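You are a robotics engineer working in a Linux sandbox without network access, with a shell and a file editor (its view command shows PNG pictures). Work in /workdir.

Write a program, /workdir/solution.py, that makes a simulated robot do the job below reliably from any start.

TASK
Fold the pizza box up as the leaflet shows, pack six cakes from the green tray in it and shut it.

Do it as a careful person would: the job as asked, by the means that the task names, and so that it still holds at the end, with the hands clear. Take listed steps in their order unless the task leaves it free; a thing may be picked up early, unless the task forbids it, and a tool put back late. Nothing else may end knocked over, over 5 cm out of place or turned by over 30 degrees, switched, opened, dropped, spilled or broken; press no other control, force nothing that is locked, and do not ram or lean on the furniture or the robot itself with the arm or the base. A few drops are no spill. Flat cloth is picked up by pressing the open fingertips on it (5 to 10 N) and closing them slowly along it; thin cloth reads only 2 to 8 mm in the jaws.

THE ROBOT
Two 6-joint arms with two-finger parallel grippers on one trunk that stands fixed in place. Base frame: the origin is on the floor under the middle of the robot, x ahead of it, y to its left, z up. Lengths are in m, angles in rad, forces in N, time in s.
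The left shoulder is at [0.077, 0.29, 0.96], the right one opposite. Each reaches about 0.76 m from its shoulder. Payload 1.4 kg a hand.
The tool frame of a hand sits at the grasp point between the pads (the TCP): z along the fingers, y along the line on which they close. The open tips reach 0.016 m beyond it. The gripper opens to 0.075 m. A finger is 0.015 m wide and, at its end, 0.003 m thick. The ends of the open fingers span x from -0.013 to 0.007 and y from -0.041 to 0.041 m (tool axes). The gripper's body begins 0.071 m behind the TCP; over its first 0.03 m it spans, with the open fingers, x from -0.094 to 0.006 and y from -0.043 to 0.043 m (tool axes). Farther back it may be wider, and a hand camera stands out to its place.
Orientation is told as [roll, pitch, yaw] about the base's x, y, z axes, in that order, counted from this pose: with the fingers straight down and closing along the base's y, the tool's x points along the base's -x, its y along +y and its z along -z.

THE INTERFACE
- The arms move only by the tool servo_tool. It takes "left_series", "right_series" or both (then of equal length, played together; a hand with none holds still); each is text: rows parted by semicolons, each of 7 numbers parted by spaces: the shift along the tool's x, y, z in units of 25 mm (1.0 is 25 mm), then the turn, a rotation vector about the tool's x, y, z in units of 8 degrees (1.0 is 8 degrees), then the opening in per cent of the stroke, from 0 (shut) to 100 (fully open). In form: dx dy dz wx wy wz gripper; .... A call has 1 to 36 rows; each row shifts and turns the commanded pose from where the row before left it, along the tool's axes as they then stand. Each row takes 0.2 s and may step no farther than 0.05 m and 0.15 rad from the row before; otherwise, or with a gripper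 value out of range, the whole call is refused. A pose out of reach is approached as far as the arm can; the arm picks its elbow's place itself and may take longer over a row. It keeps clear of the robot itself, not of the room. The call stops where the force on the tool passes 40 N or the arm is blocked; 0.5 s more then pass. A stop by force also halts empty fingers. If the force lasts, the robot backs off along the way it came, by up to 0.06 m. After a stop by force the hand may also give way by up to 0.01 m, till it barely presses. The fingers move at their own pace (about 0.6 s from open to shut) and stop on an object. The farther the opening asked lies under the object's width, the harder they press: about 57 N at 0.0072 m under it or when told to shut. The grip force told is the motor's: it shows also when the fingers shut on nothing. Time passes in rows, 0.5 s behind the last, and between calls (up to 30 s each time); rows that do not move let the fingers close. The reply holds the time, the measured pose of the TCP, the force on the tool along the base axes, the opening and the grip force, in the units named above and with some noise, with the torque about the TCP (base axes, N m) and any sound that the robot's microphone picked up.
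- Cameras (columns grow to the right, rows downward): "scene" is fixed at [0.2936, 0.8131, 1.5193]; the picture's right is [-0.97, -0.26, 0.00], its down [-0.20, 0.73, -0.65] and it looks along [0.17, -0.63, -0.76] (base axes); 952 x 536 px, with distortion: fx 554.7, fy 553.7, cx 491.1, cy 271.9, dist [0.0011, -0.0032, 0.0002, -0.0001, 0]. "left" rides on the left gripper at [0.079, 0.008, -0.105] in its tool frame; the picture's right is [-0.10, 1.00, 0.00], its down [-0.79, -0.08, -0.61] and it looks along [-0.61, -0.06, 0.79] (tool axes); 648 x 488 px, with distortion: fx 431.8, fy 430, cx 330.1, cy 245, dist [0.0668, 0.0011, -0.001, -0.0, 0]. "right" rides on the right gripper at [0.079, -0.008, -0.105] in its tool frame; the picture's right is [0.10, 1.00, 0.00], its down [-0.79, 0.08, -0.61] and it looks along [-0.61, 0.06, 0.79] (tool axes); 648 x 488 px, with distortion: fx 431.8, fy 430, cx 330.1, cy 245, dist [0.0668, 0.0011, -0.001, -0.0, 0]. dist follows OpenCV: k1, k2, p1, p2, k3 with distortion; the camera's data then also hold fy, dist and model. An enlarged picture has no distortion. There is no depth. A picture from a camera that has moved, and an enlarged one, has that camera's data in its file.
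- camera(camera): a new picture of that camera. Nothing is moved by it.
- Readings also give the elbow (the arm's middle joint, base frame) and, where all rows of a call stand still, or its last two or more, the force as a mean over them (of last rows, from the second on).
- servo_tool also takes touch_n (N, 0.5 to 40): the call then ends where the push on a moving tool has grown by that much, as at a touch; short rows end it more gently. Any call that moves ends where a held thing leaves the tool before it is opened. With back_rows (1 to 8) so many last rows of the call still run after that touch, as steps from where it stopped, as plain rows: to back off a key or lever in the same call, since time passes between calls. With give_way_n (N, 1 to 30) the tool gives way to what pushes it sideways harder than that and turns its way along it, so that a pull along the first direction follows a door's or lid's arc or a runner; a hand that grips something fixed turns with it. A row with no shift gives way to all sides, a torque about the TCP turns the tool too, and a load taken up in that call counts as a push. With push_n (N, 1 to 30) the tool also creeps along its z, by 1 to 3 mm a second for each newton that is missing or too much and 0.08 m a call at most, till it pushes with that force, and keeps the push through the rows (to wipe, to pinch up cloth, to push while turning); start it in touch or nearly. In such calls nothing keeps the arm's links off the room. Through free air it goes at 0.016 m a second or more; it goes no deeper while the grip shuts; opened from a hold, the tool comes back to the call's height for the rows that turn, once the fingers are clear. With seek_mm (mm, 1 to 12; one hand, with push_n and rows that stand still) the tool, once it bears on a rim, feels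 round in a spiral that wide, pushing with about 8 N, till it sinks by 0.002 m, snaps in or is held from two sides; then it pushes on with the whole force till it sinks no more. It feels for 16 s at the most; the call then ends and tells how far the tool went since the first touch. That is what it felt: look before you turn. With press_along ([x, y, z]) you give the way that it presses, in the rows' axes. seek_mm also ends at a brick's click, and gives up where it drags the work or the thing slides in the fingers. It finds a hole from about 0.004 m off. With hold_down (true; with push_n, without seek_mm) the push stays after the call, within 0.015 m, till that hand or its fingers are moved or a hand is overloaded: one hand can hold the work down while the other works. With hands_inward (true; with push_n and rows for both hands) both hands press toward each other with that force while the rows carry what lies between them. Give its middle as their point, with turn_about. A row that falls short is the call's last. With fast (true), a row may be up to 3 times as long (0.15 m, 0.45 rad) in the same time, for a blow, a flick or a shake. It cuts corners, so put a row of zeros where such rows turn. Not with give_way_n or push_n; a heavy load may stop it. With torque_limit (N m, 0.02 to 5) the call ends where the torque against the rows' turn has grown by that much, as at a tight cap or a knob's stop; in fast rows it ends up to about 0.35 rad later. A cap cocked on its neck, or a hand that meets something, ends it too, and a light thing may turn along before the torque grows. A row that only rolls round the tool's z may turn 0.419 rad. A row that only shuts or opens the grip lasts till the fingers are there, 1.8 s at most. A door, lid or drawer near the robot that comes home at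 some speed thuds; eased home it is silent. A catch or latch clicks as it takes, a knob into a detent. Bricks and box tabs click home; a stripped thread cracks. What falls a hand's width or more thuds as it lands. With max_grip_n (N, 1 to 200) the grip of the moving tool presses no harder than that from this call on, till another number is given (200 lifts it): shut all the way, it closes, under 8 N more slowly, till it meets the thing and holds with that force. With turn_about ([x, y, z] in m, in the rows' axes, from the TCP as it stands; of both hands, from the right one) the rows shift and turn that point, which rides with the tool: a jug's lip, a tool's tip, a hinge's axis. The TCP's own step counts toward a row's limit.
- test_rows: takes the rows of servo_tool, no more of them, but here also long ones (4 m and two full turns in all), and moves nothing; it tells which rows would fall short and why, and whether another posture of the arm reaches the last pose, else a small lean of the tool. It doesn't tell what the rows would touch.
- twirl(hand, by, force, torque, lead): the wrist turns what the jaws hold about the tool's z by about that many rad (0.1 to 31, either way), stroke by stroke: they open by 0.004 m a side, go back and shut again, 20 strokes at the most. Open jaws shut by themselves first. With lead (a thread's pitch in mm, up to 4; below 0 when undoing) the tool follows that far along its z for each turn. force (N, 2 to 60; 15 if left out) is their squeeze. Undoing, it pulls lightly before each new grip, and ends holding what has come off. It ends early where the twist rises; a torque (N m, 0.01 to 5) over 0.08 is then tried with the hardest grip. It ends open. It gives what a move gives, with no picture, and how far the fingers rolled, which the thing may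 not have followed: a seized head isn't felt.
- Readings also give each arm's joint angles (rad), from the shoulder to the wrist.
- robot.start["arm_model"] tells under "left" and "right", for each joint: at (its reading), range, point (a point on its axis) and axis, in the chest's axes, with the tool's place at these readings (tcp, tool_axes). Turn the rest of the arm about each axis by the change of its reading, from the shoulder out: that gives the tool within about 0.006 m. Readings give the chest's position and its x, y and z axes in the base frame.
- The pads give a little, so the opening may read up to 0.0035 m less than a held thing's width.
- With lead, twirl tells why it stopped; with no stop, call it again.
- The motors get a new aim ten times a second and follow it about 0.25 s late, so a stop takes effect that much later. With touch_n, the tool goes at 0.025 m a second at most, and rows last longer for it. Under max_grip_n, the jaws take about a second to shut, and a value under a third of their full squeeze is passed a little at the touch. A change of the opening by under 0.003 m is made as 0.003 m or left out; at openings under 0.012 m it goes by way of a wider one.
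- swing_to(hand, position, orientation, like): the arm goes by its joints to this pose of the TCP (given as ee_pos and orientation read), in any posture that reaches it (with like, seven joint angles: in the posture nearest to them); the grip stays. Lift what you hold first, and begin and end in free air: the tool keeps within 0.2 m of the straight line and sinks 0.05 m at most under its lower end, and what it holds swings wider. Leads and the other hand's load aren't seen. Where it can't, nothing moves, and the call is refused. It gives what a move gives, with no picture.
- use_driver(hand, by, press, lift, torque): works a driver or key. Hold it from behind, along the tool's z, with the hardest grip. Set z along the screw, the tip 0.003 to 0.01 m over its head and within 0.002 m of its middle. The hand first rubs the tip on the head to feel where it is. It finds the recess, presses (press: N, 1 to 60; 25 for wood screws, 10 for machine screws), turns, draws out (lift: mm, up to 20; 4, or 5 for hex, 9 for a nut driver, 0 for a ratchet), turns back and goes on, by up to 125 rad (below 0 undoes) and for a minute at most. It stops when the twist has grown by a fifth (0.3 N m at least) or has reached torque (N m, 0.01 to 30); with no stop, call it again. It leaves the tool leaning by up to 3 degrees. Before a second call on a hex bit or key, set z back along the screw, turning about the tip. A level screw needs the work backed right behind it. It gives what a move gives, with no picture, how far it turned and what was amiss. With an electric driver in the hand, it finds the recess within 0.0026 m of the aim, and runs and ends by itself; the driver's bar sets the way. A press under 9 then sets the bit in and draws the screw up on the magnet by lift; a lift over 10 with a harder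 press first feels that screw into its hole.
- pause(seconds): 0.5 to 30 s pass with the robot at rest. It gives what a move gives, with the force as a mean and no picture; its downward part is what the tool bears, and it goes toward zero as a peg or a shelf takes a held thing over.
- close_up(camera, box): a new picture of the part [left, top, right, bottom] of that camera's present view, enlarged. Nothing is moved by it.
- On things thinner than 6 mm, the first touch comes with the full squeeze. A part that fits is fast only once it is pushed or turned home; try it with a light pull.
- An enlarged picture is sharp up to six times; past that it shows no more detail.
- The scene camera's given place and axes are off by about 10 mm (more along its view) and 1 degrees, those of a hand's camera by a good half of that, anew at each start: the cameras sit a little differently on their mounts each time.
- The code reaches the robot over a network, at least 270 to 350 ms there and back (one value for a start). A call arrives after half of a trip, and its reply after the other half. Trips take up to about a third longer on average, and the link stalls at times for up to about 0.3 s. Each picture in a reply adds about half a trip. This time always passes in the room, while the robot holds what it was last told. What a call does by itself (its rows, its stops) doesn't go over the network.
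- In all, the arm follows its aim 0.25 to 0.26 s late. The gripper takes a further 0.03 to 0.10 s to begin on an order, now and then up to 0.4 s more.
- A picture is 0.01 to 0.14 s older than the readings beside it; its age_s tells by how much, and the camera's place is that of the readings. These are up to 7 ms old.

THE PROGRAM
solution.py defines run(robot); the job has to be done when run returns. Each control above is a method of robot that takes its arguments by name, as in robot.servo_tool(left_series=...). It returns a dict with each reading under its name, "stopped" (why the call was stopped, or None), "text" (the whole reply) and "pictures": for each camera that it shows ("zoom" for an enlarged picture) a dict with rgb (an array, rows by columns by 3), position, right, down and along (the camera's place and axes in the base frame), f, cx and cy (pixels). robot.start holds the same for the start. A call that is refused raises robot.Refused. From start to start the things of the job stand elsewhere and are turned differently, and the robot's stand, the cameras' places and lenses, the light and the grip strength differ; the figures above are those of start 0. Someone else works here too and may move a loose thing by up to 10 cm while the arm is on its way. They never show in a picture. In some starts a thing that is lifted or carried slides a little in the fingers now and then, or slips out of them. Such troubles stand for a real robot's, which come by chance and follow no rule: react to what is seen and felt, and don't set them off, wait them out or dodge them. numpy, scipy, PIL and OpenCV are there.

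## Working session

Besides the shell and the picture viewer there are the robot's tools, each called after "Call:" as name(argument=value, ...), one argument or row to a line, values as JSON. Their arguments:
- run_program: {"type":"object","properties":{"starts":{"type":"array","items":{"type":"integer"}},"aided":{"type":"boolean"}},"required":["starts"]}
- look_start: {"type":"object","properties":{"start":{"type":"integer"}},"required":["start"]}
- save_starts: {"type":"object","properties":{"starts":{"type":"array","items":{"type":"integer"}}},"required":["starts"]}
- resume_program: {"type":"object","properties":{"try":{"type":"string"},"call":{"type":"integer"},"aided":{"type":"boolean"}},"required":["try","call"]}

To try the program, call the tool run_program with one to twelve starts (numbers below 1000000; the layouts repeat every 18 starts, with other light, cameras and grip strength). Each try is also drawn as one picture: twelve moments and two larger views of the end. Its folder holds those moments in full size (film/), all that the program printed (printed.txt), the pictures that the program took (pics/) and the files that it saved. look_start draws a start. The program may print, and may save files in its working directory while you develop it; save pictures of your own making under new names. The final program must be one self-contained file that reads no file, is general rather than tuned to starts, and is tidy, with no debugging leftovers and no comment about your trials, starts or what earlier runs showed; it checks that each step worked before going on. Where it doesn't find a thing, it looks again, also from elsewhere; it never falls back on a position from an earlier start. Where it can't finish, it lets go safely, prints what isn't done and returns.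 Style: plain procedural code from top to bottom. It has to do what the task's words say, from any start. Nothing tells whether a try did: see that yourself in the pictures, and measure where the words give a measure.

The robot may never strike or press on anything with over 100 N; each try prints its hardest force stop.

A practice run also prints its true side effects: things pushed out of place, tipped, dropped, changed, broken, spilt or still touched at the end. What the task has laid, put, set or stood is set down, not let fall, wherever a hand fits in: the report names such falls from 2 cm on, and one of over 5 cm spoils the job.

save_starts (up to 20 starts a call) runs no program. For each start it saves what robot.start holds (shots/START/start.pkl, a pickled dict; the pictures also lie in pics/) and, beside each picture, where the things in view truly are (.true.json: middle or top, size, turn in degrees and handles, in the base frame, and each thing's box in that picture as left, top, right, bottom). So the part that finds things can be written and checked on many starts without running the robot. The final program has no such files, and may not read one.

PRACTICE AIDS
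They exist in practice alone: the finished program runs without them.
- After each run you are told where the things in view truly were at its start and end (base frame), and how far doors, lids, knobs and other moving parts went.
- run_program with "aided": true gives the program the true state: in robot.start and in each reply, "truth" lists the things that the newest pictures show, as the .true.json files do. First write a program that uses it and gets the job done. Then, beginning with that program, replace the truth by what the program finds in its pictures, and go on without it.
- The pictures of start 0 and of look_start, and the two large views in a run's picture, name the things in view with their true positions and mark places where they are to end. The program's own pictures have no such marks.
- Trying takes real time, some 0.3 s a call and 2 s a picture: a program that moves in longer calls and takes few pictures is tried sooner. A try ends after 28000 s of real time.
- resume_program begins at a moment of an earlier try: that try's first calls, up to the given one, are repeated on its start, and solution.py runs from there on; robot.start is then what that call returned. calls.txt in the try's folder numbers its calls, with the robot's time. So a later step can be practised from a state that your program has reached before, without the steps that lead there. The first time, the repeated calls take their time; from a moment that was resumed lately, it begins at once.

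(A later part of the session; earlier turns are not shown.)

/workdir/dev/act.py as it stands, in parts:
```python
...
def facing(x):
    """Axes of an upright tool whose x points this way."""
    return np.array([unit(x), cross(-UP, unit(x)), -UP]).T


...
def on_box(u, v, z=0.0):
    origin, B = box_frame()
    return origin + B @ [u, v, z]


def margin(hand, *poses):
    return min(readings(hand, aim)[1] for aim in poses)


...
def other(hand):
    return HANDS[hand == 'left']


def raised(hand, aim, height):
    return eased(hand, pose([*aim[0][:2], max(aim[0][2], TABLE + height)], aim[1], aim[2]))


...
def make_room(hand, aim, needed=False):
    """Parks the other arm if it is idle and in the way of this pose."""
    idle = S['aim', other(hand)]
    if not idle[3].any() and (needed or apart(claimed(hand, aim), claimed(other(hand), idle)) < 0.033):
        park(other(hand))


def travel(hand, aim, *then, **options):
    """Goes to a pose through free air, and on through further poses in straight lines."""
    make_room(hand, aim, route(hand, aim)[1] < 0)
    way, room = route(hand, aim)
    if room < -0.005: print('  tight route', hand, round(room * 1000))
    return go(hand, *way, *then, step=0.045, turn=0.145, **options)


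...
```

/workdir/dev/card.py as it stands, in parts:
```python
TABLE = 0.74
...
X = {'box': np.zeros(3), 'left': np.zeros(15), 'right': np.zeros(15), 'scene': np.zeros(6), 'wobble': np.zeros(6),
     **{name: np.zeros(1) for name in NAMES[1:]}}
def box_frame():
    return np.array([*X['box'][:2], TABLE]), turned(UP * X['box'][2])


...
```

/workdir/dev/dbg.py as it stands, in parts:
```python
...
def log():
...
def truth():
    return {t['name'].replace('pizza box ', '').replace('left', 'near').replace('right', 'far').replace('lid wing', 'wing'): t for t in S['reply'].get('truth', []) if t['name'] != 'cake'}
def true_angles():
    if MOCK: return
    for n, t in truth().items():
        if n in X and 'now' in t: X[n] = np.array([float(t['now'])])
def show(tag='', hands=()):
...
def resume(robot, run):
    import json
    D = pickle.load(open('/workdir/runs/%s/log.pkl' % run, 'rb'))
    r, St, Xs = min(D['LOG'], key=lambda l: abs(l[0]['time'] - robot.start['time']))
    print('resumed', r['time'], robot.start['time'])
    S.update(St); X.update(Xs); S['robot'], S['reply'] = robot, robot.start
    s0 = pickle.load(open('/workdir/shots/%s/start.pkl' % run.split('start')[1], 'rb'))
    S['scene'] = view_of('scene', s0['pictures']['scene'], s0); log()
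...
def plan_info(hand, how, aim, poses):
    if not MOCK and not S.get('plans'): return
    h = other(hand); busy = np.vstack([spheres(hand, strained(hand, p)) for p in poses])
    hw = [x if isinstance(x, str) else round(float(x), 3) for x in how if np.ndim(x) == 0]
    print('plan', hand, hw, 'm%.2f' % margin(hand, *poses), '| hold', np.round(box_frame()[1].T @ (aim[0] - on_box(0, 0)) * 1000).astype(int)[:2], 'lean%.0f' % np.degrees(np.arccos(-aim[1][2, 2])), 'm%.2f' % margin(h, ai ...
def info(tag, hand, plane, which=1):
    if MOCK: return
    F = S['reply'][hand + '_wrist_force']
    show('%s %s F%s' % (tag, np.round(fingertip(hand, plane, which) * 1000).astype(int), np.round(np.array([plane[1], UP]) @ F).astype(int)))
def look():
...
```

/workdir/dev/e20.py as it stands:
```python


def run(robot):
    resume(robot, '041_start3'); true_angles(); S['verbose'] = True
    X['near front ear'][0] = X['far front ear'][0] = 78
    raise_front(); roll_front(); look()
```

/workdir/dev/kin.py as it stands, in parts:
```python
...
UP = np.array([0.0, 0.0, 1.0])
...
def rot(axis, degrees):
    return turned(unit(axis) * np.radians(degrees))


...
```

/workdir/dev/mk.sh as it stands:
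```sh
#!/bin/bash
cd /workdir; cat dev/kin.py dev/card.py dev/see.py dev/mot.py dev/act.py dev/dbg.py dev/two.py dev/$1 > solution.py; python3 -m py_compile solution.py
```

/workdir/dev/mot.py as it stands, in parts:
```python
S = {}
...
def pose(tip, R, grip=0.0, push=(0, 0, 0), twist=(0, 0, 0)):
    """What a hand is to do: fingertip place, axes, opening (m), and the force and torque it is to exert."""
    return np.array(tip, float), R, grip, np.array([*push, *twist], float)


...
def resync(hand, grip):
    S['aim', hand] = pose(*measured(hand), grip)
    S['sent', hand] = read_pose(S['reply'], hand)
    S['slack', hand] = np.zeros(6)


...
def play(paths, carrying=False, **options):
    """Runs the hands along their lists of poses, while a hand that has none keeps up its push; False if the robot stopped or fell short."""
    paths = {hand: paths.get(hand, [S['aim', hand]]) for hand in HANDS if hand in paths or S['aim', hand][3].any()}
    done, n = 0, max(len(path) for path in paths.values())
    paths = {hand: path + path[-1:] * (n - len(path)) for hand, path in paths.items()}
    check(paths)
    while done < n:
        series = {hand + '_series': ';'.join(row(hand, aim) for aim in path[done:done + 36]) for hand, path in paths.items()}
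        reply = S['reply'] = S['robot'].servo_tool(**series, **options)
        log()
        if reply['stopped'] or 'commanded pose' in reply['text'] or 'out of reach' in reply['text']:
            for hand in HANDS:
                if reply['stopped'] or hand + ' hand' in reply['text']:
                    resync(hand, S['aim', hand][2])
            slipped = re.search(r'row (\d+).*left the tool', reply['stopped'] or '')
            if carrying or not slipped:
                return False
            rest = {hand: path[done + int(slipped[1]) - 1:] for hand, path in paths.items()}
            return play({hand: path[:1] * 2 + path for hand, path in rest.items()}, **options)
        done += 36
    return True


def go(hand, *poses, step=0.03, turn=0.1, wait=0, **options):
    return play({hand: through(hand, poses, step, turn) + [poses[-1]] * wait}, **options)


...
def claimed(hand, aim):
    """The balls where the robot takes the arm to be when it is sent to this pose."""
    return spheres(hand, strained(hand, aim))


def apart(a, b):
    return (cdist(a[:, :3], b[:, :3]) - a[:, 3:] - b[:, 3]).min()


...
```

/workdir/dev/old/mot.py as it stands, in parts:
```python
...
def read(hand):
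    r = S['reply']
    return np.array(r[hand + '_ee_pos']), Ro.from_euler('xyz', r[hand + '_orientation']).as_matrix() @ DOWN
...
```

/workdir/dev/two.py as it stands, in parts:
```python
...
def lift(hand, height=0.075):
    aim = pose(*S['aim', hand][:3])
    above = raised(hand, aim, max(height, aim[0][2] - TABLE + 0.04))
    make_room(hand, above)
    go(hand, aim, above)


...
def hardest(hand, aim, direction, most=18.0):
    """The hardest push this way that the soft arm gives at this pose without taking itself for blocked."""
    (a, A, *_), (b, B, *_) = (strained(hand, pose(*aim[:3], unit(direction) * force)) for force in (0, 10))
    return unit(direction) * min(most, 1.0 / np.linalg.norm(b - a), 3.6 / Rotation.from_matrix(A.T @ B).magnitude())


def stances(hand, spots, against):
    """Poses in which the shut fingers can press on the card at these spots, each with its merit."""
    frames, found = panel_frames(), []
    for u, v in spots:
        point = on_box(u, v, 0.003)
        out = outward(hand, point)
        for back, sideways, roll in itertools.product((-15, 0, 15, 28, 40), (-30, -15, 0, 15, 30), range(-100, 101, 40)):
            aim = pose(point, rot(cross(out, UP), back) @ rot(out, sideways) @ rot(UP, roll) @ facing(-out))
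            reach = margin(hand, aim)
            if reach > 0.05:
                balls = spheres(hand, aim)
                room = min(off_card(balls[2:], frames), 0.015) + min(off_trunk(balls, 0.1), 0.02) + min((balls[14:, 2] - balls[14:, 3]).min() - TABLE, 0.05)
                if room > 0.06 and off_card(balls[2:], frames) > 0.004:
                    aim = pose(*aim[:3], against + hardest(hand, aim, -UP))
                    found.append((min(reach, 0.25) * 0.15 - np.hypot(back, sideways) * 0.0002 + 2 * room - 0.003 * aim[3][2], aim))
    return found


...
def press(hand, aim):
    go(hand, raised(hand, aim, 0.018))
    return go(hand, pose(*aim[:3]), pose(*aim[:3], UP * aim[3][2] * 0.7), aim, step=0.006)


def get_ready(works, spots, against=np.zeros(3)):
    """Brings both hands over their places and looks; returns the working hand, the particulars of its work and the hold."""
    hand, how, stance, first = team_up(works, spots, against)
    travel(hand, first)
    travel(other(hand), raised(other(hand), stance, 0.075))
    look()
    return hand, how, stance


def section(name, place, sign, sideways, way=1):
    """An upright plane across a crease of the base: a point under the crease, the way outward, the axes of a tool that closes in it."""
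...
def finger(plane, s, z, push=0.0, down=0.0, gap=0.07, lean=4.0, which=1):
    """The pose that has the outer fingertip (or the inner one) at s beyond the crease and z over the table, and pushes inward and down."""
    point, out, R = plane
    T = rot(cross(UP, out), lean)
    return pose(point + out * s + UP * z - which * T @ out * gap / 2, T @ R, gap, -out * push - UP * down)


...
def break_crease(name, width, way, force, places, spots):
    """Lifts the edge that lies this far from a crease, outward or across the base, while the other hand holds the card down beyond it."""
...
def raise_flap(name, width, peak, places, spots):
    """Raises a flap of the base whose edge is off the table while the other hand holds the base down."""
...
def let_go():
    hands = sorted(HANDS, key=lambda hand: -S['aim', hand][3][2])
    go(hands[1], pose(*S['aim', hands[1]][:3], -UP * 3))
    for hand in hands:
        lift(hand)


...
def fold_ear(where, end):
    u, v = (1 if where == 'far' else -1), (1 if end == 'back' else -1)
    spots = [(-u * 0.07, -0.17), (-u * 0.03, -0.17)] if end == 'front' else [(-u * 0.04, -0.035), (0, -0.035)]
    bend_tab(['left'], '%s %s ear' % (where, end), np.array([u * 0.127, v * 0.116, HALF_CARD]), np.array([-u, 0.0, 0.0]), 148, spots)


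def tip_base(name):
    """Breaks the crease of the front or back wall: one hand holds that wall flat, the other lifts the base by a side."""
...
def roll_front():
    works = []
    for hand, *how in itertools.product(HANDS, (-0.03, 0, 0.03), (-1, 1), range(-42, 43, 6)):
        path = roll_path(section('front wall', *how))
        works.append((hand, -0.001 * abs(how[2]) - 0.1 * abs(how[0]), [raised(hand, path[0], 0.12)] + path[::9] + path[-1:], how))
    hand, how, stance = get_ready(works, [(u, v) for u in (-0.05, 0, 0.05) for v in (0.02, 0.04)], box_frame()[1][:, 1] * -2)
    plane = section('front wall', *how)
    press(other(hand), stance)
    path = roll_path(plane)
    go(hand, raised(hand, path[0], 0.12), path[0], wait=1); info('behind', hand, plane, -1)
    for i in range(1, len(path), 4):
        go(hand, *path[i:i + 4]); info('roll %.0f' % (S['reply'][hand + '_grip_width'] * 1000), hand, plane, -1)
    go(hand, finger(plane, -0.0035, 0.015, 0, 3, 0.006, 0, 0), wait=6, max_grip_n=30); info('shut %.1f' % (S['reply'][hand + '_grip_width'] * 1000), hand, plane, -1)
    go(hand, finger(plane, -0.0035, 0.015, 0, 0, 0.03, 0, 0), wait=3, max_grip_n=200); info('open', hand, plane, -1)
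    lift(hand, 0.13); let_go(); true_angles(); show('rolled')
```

View /tmp/a.png

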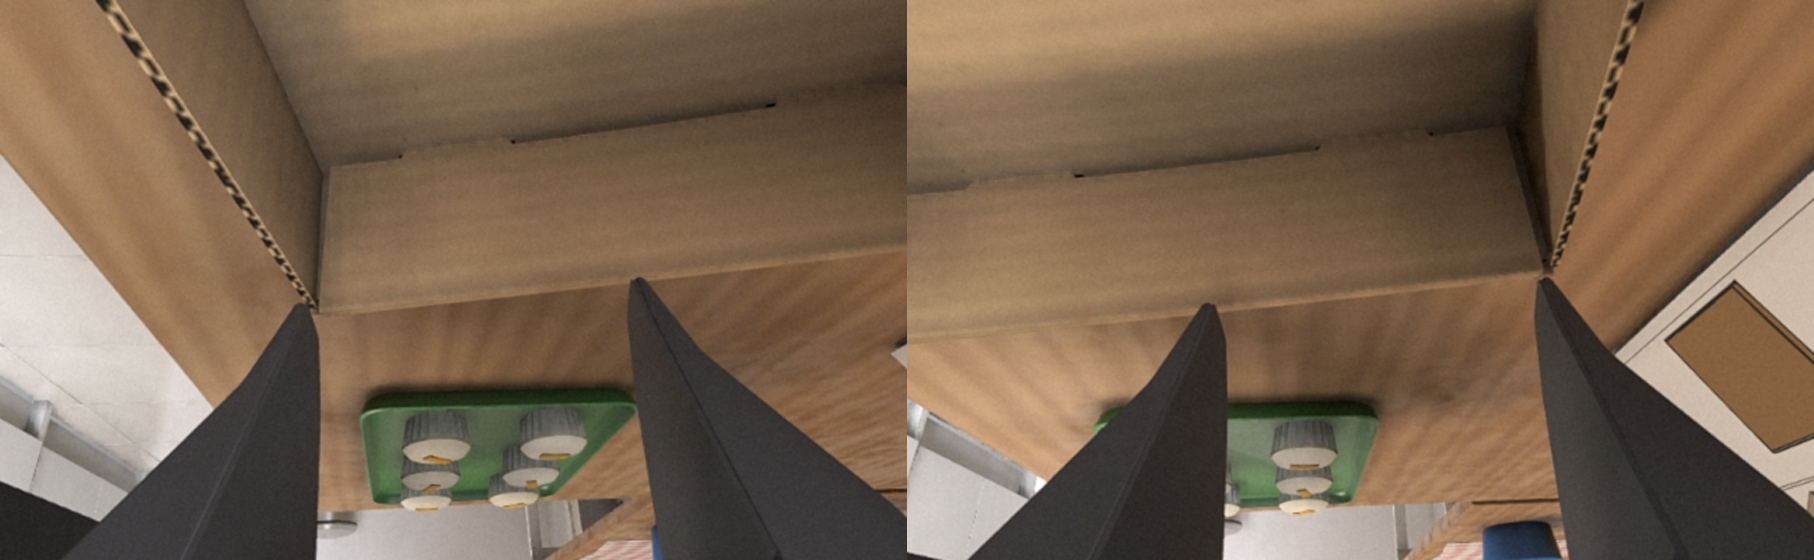

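```bash
cd /workdir && cat > dev/e21.py <<'E'


def angles():
    print([(t['now']) for n, t in sorted(truth().items()) if n in ('front wall', 'inner wall', 'wall top')])


def run(robot):
    resume(robot, '047_start3'); true_angles()
    resync('left', 0)
    works = []
    for hand, *how in itertools.product(['right'], (-0.03, 0, 0.03), (-1, 1), range(-42, 43, 6)):
        plane = section('front wall', *how)
        path = [finger(plane, -0.02, 0.1, 0, 0, 0.045, -8, -1), finger(plane, -0.009, 0.012, -10, 3, 0.045, -8, -1)]
        works.append((hand, -0.001 * abs(how[2]) - 0.1 * abs(how[0]), path, how))
    S['plans'] = True
    hand, how, stance = get_ready(works, [(u, v) for u in (-0.05, 0, 0.05) for v in (0.02, 0.04)], box_frame()[1][:, 1] * 3)
    plane = section('front wall', *how)
    press(other(hand), stance)
    go(hand, finger(plane, -0.025, 0.1, 0, 0, 0.045, -8, -1), finger(plane, -0.025, 0.014, 0, 0, 0.045, -8, -1), wait=1)
    for f in (1, 3, 5, 7, 9, 11):
        go(hand, finger(plane, -0.009, 0.014, -f, f * 0.3, 0.045, -8, -1), step=0.006, wait=2); info('push %d' % f, hand, plane, -1); angles()
    go(hand, finger(plane, -0.02, 0.014, 0, 0, 0.045, -8, -1), wait=2); angles()
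    lift(hand, 0.13); let_go(); angles()
E
sh dev/mk.sh e21.py; python3 dev/mock.py 3 197 | grep -v '^[-\[]' | tail
```

```text
resumed 477.8 477.8
plan right [-0.03, 1.0, 42.0] m0.26 | hold [-50  40] lean21 m0.76 apart62 card18 F-18
mock: time 515 calls 17 pics 0
```

Call:
resume_program(
  try="047_start3",
  call=197,
  aided=true,
)

```text
start 3: the program ran to its end; ended at 519 s after 20 calls; force stops 0; side effects: none; picture: runs/050_start3/film.png
truly, at the start (base frame, m): pizza box middle [0.435, 0.186, 0.741], turned 6.0 degrees; cake middle [0.452, -0.251, 0.758], turned -1.0 degrees; pizza box inside top [0.435, 0.188, 0.743], turned 6.0 degrees; cake middle [0.454, -0.173, 0.758], turned -1.0 degrees; cake middle [0.376, -0.093, 0.758], turned -1.0 degrees; cake middle [0.374, -0.171, 0.758], turned -1.0 degrees; cake middle [0.372, -0.249, 0.758], turned -1.0 degrees; cake middle [0.456, -0.095, 0.758], turned -1.0 degrees; green tray middle [0.414, -0.172, 0.747], turned -1.0 degrees; pizza box left front ear middle [0.32, 0.066, 0.741], turned to -0.0 degrees (shut 90.0, open 0.0); pizza box left side middle [0.308, 0.173, 0.741], turned to 0.0 degrees (shut 90.0, open 0.0); pizza box front wall middle [0.446, 0.08, 0.741], turned to -0.0 degrees (shut 90.0, open 0.0); pizza box wall top middle [0.449, 0.051, 0.741], turned to -0.0 degrees (shut 90.0, open 0.0); pizza box left back ear middle [0.297, 0.279, 0.741], turned to 0.0 degrees (shut 90.0, open 0.0); pizza box inner wall middle [0.452, 0.023, 0.741], turned to -0.0 degrees (shut 90.0, open 0.0); pizza box back wall middle [0.424, 0.293, 0.741], turned to -0.0 degrees (shut 90.0, open 0.0)
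truly, at the end (base frame, m): pizza box middle [0.415, 0.241, 0.741], turned 10.0 degrees; pizza box inside top [0.415, 0.243, 0.743], turned 10.0 degrees; pizza box left side middle [0.315, 0.223, 0.767], turned to 89.7 degrees (shut 90.0, open 0.0); pizza box left back ear middle [0.282, 0.321, 0.767], turned to -31.9 degrees (shut 90.0, open 0.0); pizza box back wall middle [0.396, 0.347, 0.742], turned to 0.1 degrees (shut 90.0, open 0.0); pizza box wall top middle [0.429, 0.164, 0.794], turned to 72.3 degrees (shut 90.0, open 0.0); pizza box left front ear middle [0.358, 0.151, 0.767], turned to 89.6 degrees (shut 90.0, open 0.0); pizza box inner wall middle [0.429, 0.168, 0.769], turned to 106.5 degrees (shut 90.0, open 0.0); pizza box front wall middle [0.43, 0.161, 0.767], turned to 89.8 degrees (shut 90.0, open 0.0); pizza box right side middle [0.516, 0.26, 0.767], turned to 88.4 degrees (shut 90.0, open 0.0); pizza box right back ear middle [0.5, 0.365, 0.767], turned to -7.7 degrees (shut 90.0, open 0.0); pizza box right front ear middle [0.501, 0.177, 0.768], turned to 89.6 degrees (shut 90.0, open 0.0); pizza box lid middle [0.377, 0.447, 0.742], turned to -0.1 degrees (shut 90.0, open 0.0); pizza box left lid wing middle [0.262, 0.429, 0.742], turned to 1.1 degrees (shut 90.0, open 0.0); pizza box right lid wing middle [0.492, 0.471, 0.742], turned to 1.2 degrees (shut 90.0, open 0.0); pizza box lid flap middle [0.36, 0.543, 0.742], turned to 0.1 degrees (shut 90.0, open 0.0)
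truly, parts that move: pizza box left front ear turns from 90 (shut) to 0 (open) degrees: -0 at the start, -0 to 89.6 on the way, 89.6 at the end; pizza box left side turns from 90 (shut) to 0 (open) degrees: 0 at the start, 0 to 89.8 on the way, 89.7 at the end; pizza box front wall turns from 90 (shut) to 0 (open) degrees: -0 at the start, -0 to 89.9 on the way, 89.8 at the end; pizza box wall top turns from 90 (shut) to 0 (open) degrees: -0 at the start, -0 to 72.3 on the way, 72.3 at the end; pizza box left back ear turns from 90 (shut) to 0 (open) degrees: 0 at the start, -31.9 to 0 on the way, -31.9 at the end; pizza box inner wall turns from 90 (shut) to 0 (open) degrees: -0 at the start, -0 to 109.2 on the way, 106.5 at the end; pizza box back wall turns from 90 (shut) to 0 (open) degrees: -0 at the start, -0 to 0.1 on the way, 0.1 at the end; pizza box right side turns from 90 (shut) to 0 (open) degrees: 88.4 at the start, 88.3 to 88.4 on the way, 88.4 at the end
resumed 477.8 477.8
plan right [-0.03, 1.0, 42.0] m0.26 | hold [-50  40] lean21 m0.76 apart62 card18 F-18
look [-3.8 -3.4  0.5] [0.47 0.  ] t=489 box 415,241,10/0 NS=90 NBE=-32 WT=70 NFE=90 IW=109 FW=90 FS=88
push 1 [-7  6] F[-5 -1] t=502 box 415,242,10/0 FFE=90
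[89.8, 108.4, 69.6]
push 3 [-7  5] F[-5 -1] t=503 
[89.8, 108.4, 69.6]
push 5 [-7  5] F[-6  0] t=505 box 415,241,10/0 
[89.8, 108.5, 69.6]
push 7 [-6  4] F[-7  1] t=506 
[89.8, 108.6, 69.6]
push 9 [-6  4] F[-13  -1] t=508 
[89.8, 108.8, 69.6]
push 11 [-4  4] F[-11   1] t=509 
[89.9, 109.2, 70.9]
[89.8, 107.1, 71.7]
[89.8, 106.5, 72.3]
```

```bash
cd /workdir && cat > dev/e21.py <<'E'


def angles():
    print([(t['now']) for n, t in sorted(truth().items()) if n in ('front wall', 'inner wall', 'wall top')])


def run(robot):
    resume(robot, '047_start3'); true_angles()
    resync('left', 0)
    hand, busy = 'left', claimed('right', S['aim', 'right'])
    found = []
    B = box_frame()[1]
    for u, sign, yaw, a, b in itertools.product((-0.075, -0.055, 0.035, 0.055, 0.075), (-1, 1), (-40, -20, 0, 20, 40), (-30, -15, 0, 15, 30), (-20, -10, 0, 10, 20)):
        aim = pose(on_box(u, -0.077, 0.055), rot(B[:, 1], a) @ rot(B[:, 0], b) @ rot(UP, yaw) @ facing(sign * B[:, 1]))
        if margin(hand, aim) > 0.05:
            aim = pose(*aim[:3], hardest(hand, aim, -UP))
            room = min(apart(claimed(hand, p), busy) for p in (aim, pose(*aim[:3]), raised(hand, aim, 0.08)))
            found.append((3 * min(room, 0.045) - 0.0003 * np.hypot(a, b) - 0.001 * abs(b) - 0.0002 * abs(yaw) - 0.2 * abs(u) - 0.003 * aim[3][2], room, (u, sign, yaw, a, b), aim))
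    _, room, how, aim = max(found, key=lambda f: f[0]); print(room, how, aim[3])
    lift(hand)
    travel(hand, raised(hand, aim, 0.08)); show('over', ['left'])
    go(hand, pose(*aim[:3], -UP * 3), step=0.008, wait=1); show('on', ['left'])
    go('right', pose(*S['aim', 'right'][:2], 0), wait=3, max_grip_n=8); show('light', ['right']); angles()
    for f in (6, 10, 14, 18):
        go('left', pose(*aim[:3], -UP * f), step=0.008, wait=2); show('press %d' % f, ['left']); angles()
    go('right', pose(*S['aim', 'right'][:2], 0.025), wait=3); angles()
    lift('left', 0.09); lift('right', 0.13); angles()
E
sed -i 's/if not idle\[3\].any() and (needed/if not idle[3].any() and not S.get("busy") and (needed/' dev/act.py; sed -i "s/    resync('left', 0)$/    resync('left', 0); S['busy'] = True/" dev/e21.py
sh dev/mk.sh e21.py; python3 dev/mock.py 3 192 | grep -v '^[-\[]' | tail
```

```text
resumed 469.1 469.1
0.04803396697796118 (0.055, -1, 0, 15, 0) [ -0.  -0. -18.   0.   0.   0.]
CLOSE 19 at 4/5 ['right'] ['<module>', 'run', 'lift', 'go']
mock: time 493 calls 11 pics 0
```

```bash
cd /workdir && sed -i "s/    lift('left', 0.09); lift('right', 0.13); angles()/    lift('left', 0.09); park('left'); lift('right', 0.13); angles()/" dev/e21.py; sh dev/mk.sh e21.py; python3 dev/mock.py 3 192 | grep -v '^[-\[]' | tail
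```

```text
resumed 469.1 469.1
0.04803396697796118 (0.055, -1, 0, 15, 0) [ -0.  -0. -18.   0.   0.   0.]
mock: time 498 calls 12 pics 0
```

Call:
resume_program(
  try="047_start3",
  call=192,
  aided=true,
)

```text
start 3: the program ran to its end; ended at 500 s after 12 calls; force stops 0; side effects: none; picture: runs/051_start3/film.png
truly, at the start (base frame, m): pizza box middle [0.435, 0.186, 0.741], turned 6.0 degrees; cake middle [0.452, -0.251, 0.758], turned -1.0 degrees; pizza box inside top [0.435, 0.188, 0.743], turned 6.0 degrees; cake middle [0.454, -0.173, 0.758], turned -1.0 degrees; cake middle [0.376, -0.093, 0.758], turned -1.0 degrees; cake middle [0.374, -0.171, 0.758], turned -1.0 degrees; cake middle [0.372, -0.249, 0.758], turned -1.0 degrees; cake middle [0.456, -0.095, 0.758], turned -1.0 degrees; green tray middle [0.414, -0.172, 0.747], turned -1.0 degrees; pizza box left front ear middle [0.32, 0.066, 0.741], turned to -0.0 degrees (shut 90.0, open 0.0); pizza box left side middle [0.308, 0.173, 0.741], turned to 0.0 degrees (shut 90.0, open 0.0); pizza box front wall middle [0.446, 0.08, 0.741], turned to -0.0 degrees (shut 90.0, open 0.0); pizza box wall top middle [0.449, 0.051, 0.741], turned to -0.0 degrees (shut 90.0, open 0.0); pizza box left back ear middle [0.297, 0.279, 0.741], turned to 0.0 degrees (shut 90.0, open 0.0); pizza box inner wall middle [0.452, 0.023, 0.741], turned to -0.0 degrees (shut 90.0, open 0.0); pizza box back wall middle [0.424, 0.293, 0.741], turned to -0.0 degrees (shut 90.0, open 0.0)
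truly, at the end (base frame, m): pizza box middle [0.415, 0.242, 0.742], turned 11.0 degrees; pizza box inside top [0.415, 0.243, 0.743], turned 11.0 degrees; cake middle [0.376, -0.093, 0.758], turned -1.0 degrees; pizza box wall top middle [0.43, 0.164, 0.793], turned to 86.3 degrees (shut 90.0, open 0.0); pizza box inner wall middle [0.429, 0.168, 0.768], turned to 92.8 degrees (shut 90.0, open 0.0); pizza box front wall middle [0.43, 0.161, 0.767], turned to 89.4 degrees (shut 90.0, open 0.0); pizza box right front ear middle [0.501, 0.178, 0.768], turned to 89.6 degrees (shut 90.0, open 0.0); pizza box right side middle [0.516, 0.26, 0.767], turned to 89.0 degrees (shut 90.0, open 0.0); pizza box back wall middle [0.395, 0.347, 0.742], turned to -0.0 degrees (shut 90.0, open 0.0); pizza box right back ear middle [0.5, 0.366, 0.767], turned to -7.7 degrees (shut 90.0, open 0.0); pizza box lid flap middle [0.358, 0.543, 0.742], turned to 0.1 degrees (shut 90.0, open 0.0); pizza box lid middle [0.377, 0.447, 0.741], turned to 0.0 degrees (shut 90.0, open 0.0); pizza box leaflet middle [0.732, 0.211, 0.873], turned -91.0 degrees; green tray middle [0.414, -0.172, 0.747], turned -1.0 degrees; pizza box right lid wing middle [0.491, 0.472, 0.742], turned to 1.2 degrees (shut 90.0, open 0.0)
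truly, parts that move: pizza box left front ear turns from 90 (shut) to 0 (open) degrees: -0 at the start, -0 to 114.2 on the way, 89.6 at the end; pizza box left side turns from 90 (shut) to 0 (open) degrees: 0 at the start, 0 to 89.9 on the way, 89.8 at the end; pizza box front wall turns from 90 (shut) to 0 (open) degrees: -0 at the start, -0 to 93.4 on the way, 89.4 at the end; pizza box wall top turns from 90 (shut) to 0 (open) degrees: -0 at the start, -0.4 to 96 on the way, 86.3 at the end; pizza box left back ear turns from 90 (shut) to 0 (open) degrees: 0 at the start, -32.1 to 0 on the way, -31.9 at the end; pizza box inner wall turns from 90 (shut) to 0 (open) degrees: -0 at the start, -0 to 109.7 on the way, 92.8 at the end; pizza box back wall turns from 90 (shut) to 0 (open) degrees: -0 at the start, -1.9 to 0.1 on the way, -0 at the end; pizza box right front ear turns from 90 (shut) to 0 (open) degrees: 77.7 at the start, 77 to 110 on the way, 89.6 at the end
resumed 469.1 469.1
0.04803396697796118 (0.055, -1, 0, 15, 0) [ -0.  -0. -18.   0.   0.   0.]
over t=479 box 415,242,11/0 NFE=90 FW=90 IW=110 WT=70 FFE=90 NS=90 FS=88 NBE=-32 FBE=-8 | [ 54 -76  73] d[-1  1 -7] r[ 1 -1 -1] F[-1  0  0] g0
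on t=481  | [ 56 -75  54] d[ 1  2 -1] r[ 1 -1  0] F[ 2 -1  9] g0
light t=482  | [-34 -80  14] d[-4 -2 -5] r[0 1 0] F[-2 -2 -2] g8
[90.0, 109.7, 70.5]
press 6 t=484  | [ 56 -75  53] d[ 1  2 -2] r[ 2 -1 -1] F[ 3 -1 12] g0
[90.0, 109.6, 70.5]
press 10 t=485  | [ 56 -75  52] d[ 1  2 -3] r[ 2 -1  0] F[ 1  0 15] g0
[90.0, 109.6, 70.6]
press 14 t=487  | [ 56 -74  51] d[ 1  3 -4] r[ 2 -1  0] F[ 0  1 20] g0
[90.0, 109.5, 70.6]
press 18 t=489  | [ 56 -74  50] d[ 1  3 -5] r[ 2 -1  0] F[ 2  0 23] g0
[90.0, 109.4, 70.7]
  >> heard: click, click
[89.5, 93.1, 86.1]
[89.4, 92.8, 86.3]
```

```bash
cd /workdir && sed -i 's/ and not S.get("busy") and (needed/ and (needed/' dev/act.py && python3 - <<'E'
s=open('dev/two.py').read()
s=s.replace('''    for u, v in spots:
        point = on_box(u, v, 0.003)
''','''    for spot in spots:
        point = on_box(*(*spot, 0.003)[:3])
''')
a=s.index("    go(hand, finger(plane, -0.0035, 0.015, 0, 3, 0.006, 0, 0), wait=6")
s=s[:a]+'''    seat_tabs(hand, plane)


def seat_tabs(hand, plane):
    """One hand pinches the double wall and lets it slip while the other presses on its top, till the tabs click into their slots."""
    holder, pinch = other(hand), finger(plane, -0.0035, 0.015, 0, 2, 0.004, 0, 0)
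    go(hand, pinch, wait=5); info('shut %.1f' % (S['reply'][hand + '_grip_width'] * 1000), hand, plane, -1)
    busy = claimed(hand, pinch)
    options = [(merit + 0.06 * abs(aim[1][:, 0] @ plane[1]) + 3 * min(apart(claimed(holder, p), busy) for p in (aim, raised(holder, aim, 0.08))).clip(None, 0.045), aim)
               for merit, aim in stances(holder, [(u, -0.077, 0.055) for u in (-0.07, -0.045, 0.045, 0.07)], np.zeros(3))]
    stance = max(options, key=lambda option: option[0])[1]
    plan_info(hand, [], stance, [pinch])
    lift(holder, 0.08)
    travel(holder, raised(holder, stance, 0.08))
    press(holder, stance)
    S['clicks'] = 0
    for _ in range(4):
        go(hand, pinch, wait=3)
        go(hand, pose(*pinch[:2], 0.022, pinch[3][:3]), wait=4); show('slipped')
        if S['clicks'] >= 2:
            break
    let_go(); true_angles(); show('seated')


def raise_lid():
    tip_base('back wall')
    raise_flap('back wall', 0.2473, 95, (-0.03, 0, 0.03), [(u, v) for u in (-0.04, 0, 0.04) for v in (-0.04, -0.015)])
'''
s=s.replace("    go(hand, raised(hand, aim, 0.018))\n","    go(hand, raised(hand, aim, aim[0][2] - TABLE + 0.015))\n")
open('dev/two.py','w').write(s)
s=open('dev/mot.py').read()
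s=s.replace("        log()\n        if reply['stopped'] or 'commanded","        log()\n        S['clicks'] = S.get('clicks', 0) + reply['text'].count('click')\n        if reply['stopped'] or 'commanded")
open('dev/mot.py','w').write(s)
open('dev/e22.py','w').write('''

def run(robot):
    resume(robot, '051_start3'); true_angles()
    X['near back ear'][0] = -32
    fold_ear('near', 'back'); fold_ear('far', 'back')
    raise_lid(); look()
''')
E
tail -3 runs/051_start3/calls.txt; sh dev/mk.sh e22.py; python3 dev/mock.py 3 204 | grep -v '^[-\[]' | tail -20; sh dev/mk.sh e20.py; python3 dev/mock.py 3 141 | grep -v '^[-\[]' | tail
```

```text
202 493.1 s servo_tool
203 498.2 s servo_tool
204 500.1 s servo_tool
plan left [24.0, 12.0] m0.30 | hold [  0 -35] lean28 m0.12 apart-19 card9 F-11
CLOSE 5 at 19/21 ['left', 'right'] ['run', 'fold_ear', 'bend_tab', 'go']
CLOSE -4 at 1/4 ['left', 'right'] ['run', 'fold_ear', 'bend_tab', 'go']
CLOSE -23 at 36/41 ['left', 'right'] ['run', 'fold_ear', 'bend_tab', 'go']
CLOSE -23 at 2/15 ['left', 'right'] ['run', 'fold_ear', 'bend_tab', 'go']
CLOSE 27 at 0/3 ['left', 'right'] ['run', 'fold_ear', 'bend_tab', 'go']
CLOSE 21 at 2/3 ['right'] ['fold_ear', 'bend_tab', 'let_go', 'go']
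CLOSE 21 at 0/3 ['left', 'right'] ['bend_tab', 'let_go', 'lift', 'go']
plan left [0.0, 12.0] m0.27 | hold [-40 -35] lean28 m0.35 apart78 card8 F-12
plan right ['near', -0.055, 1.0, 30.0] m-0.47 | hold [ 0 99] lean15 m0.49 apart57 card17 F-18
REACH right -0.25 30 33 [0.83 0.58 1.67 0.55 0.4  2.3 ]
REACH right -0.3 3 5 [0.88 0.83 1.67 0.27 0.38 2.36]
REACH right -0.3 0 4 [0.88 0.83 1.67 0.27 0.38 2.36]
REACH right -0.47 12 15 [ 1.11  1.3   0.24  1.74 -0.1   2.52]
REACH right -0.45 0 12 [ 1.09  1.3   0.24  1.69 -0.07  2.5 ]
REACH right -0.3 0 3 [0.88 0.83 1.67 0.27 0.38 2.36]
REACH right -0.3 0 3 [0.88 0.83 1.67 0.27 0.38 2.36]
plan left [0.0, -1.0, -18.0] m0.28 | hold [-40 -15] lean31 m0.25 apart109 card13 F-11
REACH right -0.21 0 14 [0.89 0.76 1.59 0.42 0.34 2.27]
mock: time 656 calls 52 pics 0
resumed 357.6 357.6
plan left ['near', 0.055, 1.0, -30.0] m0.36 | hold [  0 -99] lean31 m0.27 apart82 card14 F-13
plan right [-0.02, 1.0, 36.0] m0.23 | hold [40 25] lean21 m1.17 apart57 card18 F-18
plan right [-0.03, 1.0, 42.0] m0.25 | hold [ 0 20] lean30 m0.77 apart66 card15 F-18
plan right [] m0.50 | hold [ 70 -77] lean30 m0.35 apart58 card21 F-18
mock: time 483 calls 57 pics 0
```

```bash
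cd /workdir && python3 - <<'E'
s=open('dev/two.py').read()
s=s.replace("[(-u * 0.04, -0.035), (0, -0.035)]","[(-u * k, -0.077, 0.055) for k in (0, 0.03, 0.06)]")
s=s.replace('''    tip_base('back wall')
    raise_flap('back wall', 0.2473, 95, (-0.03, 0, 0.03), [(u, v) for u in (-0.04, 0, 0.04) for v in (-0.04, -0.015)])''','''    spots = [(u, v) for u in (-0.04, 0) for v in (-0.035, -0.01)]
    break_crease('back wall', 0.2473, 1, 6.5, (-0.03, 0, 0.03), spots)
    raise_flap('back wall', 0.2473, 100, (-0.03, 0, 0.03), spots)''')
s=s.replace("    travel(other(hand), raised(other(hand), stance, 0.075))","    travel(other(hand), raised(other(hand), stance, max(0.075, stance[0][2] - TABLE + 0.03)))")
open('dev/two.py','w').write(s)
E
sh dev/mk.sh e22.py; python3 dev/mock.py 3 204 | grep -v '^[-\[]' | tail -20
```

```text
resumed 500.1 500.1
plan left [12.0, 0.0] m0.34 | hold [  0 -77] lean48 m0.29 apart97 card19 F-13
plan left [0.0, 0.0] m0.39 | hold [-60 -77] lean15 m0.40 apart71 card17 F-15
plan left [0.0, -1.0, 0.0, 1.0] m0.39 | hold [-40 -10] lean31 m0.22 apart184 card16 F-11
plan left [0.0, -1.0, -18.0] m0.28 | hold [-40 -10] lean31 m0.22 apart98 card16 F-11
mock: time 635 calls 50 pics 0
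```

Call:
resume_program(
  try="051_start3",
  call=204,
  aided=true,
)

```text
start 3: the program ran to its end; ended at 649 s after 65 calls; force stops 0; side effects: none; picture: runs/052_start3/film.png
truly, at the start (base frame, m): pizza box middle [0.435, 0.186, 0.741], turned 6.0 degrees; cake middle [0.452, -0.251, 0.758], turned -1.0 degrees; pizza box inside top [0.435, 0.188, 0.743], turned 6.0 degrees; cake middle [0.454, -0.173, 0.758], turned -1.0 degrees; cake middle [0.376, -0.093, 0.758], turned -1.0 degrees; cake middle [0.374, -0.171, 0.758], turned -1.0 degrees; cake middle [0.372, -0.249, 0.758], turned -1.0 degrees; cake middle [0.456, -0.095, 0.758], turned -1.0 degrees; green tray middle [0.414, -0.172, 0.747], turned -1.0 degrees; pizza box left front ear middle [0.32, 0.066, 0.741], turned to -0.0 degrees (shut 90.0, open 0.0); pizza box left side middle [0.308, 0.173, 0.741], turned to 0.0 degrees (shut 90.0, open 0.0); pizza box front wall middle [0.446, 0.08, 0.741], turned to -0.0 degrees (shut 90.0, open 0.0); pizza box wall top middle [0.449, 0.051, 0.741], turned to -0.0 degrees (shut 90.0, open 0.0); pizza box left back ear middle [0.297, 0.279, 0.741], turned to 0.0 degrees (shut 90.0, open 0.0); pizza box inner wall middle [0.452, 0.023, 0.741], turned to -0.0 degrees (shut 90.0, open 0.0); pizza box back wall middle [0.424, 0.293, 0.741], turned to -0.0 degrees (shut 90.0, open 0.0)
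truly, at the end (base frame, m): pizza box middle [0.419, 0.243, 0.742], turned 9.0 degrees; pizza box inside top [0.419, 0.244, 0.743], turned 9.0 degrees; pizza box wall top middle [0.432, 0.165, 0.793], turned to 86.3 degrees (shut 90.0, open 0.0); pizza box left front ear middle [0.36, 0.153, 0.767], turned to 89.6 degrees (shut 90.0, open 0.0); pizza box inner wall middle [0.431, 0.169, 0.768], turned to 92.8 degrees (shut 90.0, open 0.0); pizza box front wall middle [0.432, 0.162, 0.767], turned to 89.4 degrees (shut 90.0, open 0.0); pizza box left side middle [0.318, 0.226, 0.767], turned to 89.1 degrees (shut 90.0, open 0.0); pizza box left back ear middle [0.332, 0.313, 0.767], turned to 78.9 degrees (shut 90.0, open 0.0); pizza box right side middle [0.52, 0.259, 0.767], turned to 89.0 degrees (shut 90.0, open 0.0); pizza box back wall middle [0.402, 0.348, 0.741], turned to -0.0 degrees (shut 90.0, open 0.0); pizza box right back ear middle [0.478, 0.338, 0.767], turned to 77.5 degrees (shut 90.0, open 0.0); pizza box lid middle [0.385, 0.449, 0.747], turned to 4.2 degrees (shut 90.0, open 0.0); pizza box lid flap middle [0.369, 0.545, 0.754], turned to 0.9 degrees (shut 90.0, open 0.0); pizza box left lid wing middle [0.269, 0.433, 0.748], turned to 1.0 degrees (shut 90.0, open 0.0); pizza box right lid wing middle [0.5, 0.471, 0.748], turned to 1.1 degrees (shut 90.0, open 0.0); pizza box leaflet middle [0.732, 0.211, 0.873], turned -91.0 degrees
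truly, parts that move: pizza box left front ear turns from 90 (shut) to 0 (open) degrees: -0 at the start, -0 to 89.6 on the way, 89.6 at the end; pizza box left side turns from 90 (shut) to 0 (open) degrees: 0 at the start, 0 to 90.2 on the way, 89.1 at the end; pizza box front wall turns from 90 (shut) to 0 (open) degrees: -0 at the start, -0 to 90.2 on the way, 89.4 at the end; pizza box wall top turns from 90 (shut) to 0 (open) degrees: -0 at the start, -0 to 86.4 on the way, 86.3 at the end; pizza box left back ear turns from 90 (shut) to 0 (open) degrees: 0 at the start, -32 to 147.6 on the way, 78.9 at the end; pizza box inner wall turns from 90 (shut) to 0 (open) degrees: -0 at the start, -0 to 109.7 on the way, 92.8 at the end; pizza box back wall turns from 90 (shut) to 0 (open) degrees: -0 at the start, -1 to 11.8 on the way, -0 at the end; pizza box right side turns from 90 (shut) to 0 (open) degrees: 88.4 at the start, 88.4 to 89.5 on the way, 89 at the end
resumed 500.1 500.1
look [-3.4 -6.6 -0. ] [0.61 0.22] t=515 box 415,242,11/0 WT=86 FW=89 IW=93 NBE=-32 FFE=90 NS=90 FS=89 FBE=-8
grip t=523 NBE=-19 | [-109  113   20] d[ 4  3 -7] r[ 1 -1 -1] F[-2 -1  0] g16
peak t=533 box 417,242,10/1 NBE=148 | [-83  55  21] d[ 0  5 -6] r[ 1 -1 -1] F[2 0 1] g2
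near back ear t=544 box 417,242,10/0 NBE=79
look [-3.4 -4.7 -0.3] [0.48 0.38] t=554 NFE=90
grip t=565  | [109 121  23] d[ 2  2 -4] r[ 1 -1 -1] F[-1  0  1] g3
peak t=576 FBE=142 | [77 44 23] d[-3  1 -4] r[ 1  0 -3] F[1 0 2] g3
far back ear t=586 box 418,243,10/0 FBE=78
look [-5.1 -6.4 -0.9] [0.87 0.46] t=592 
table [257   0] F[-1  7] t=601 
edge [245   0] F[7 2] t=603 
carried [203 133] F[4 1] t=609 box 418,242,9/0 LF=3 L=26 BW=12
broken r243 t=617 box 419,242,9/0 LF=1 L=4 BW=-0
look [-5.  -5.1 -0.3] [0.89 0.33] t=622 
table [258   1] F[1 7] t=631 L=0
reached 102 F1 [-48 227] F[0 0] t=638 L=4
off [172 181] F[0 0] t=642 box 419,243,9/0 
back wall t=647 
look [-4.  -3.5 -0.5] [0.97 0.37] t=647
```

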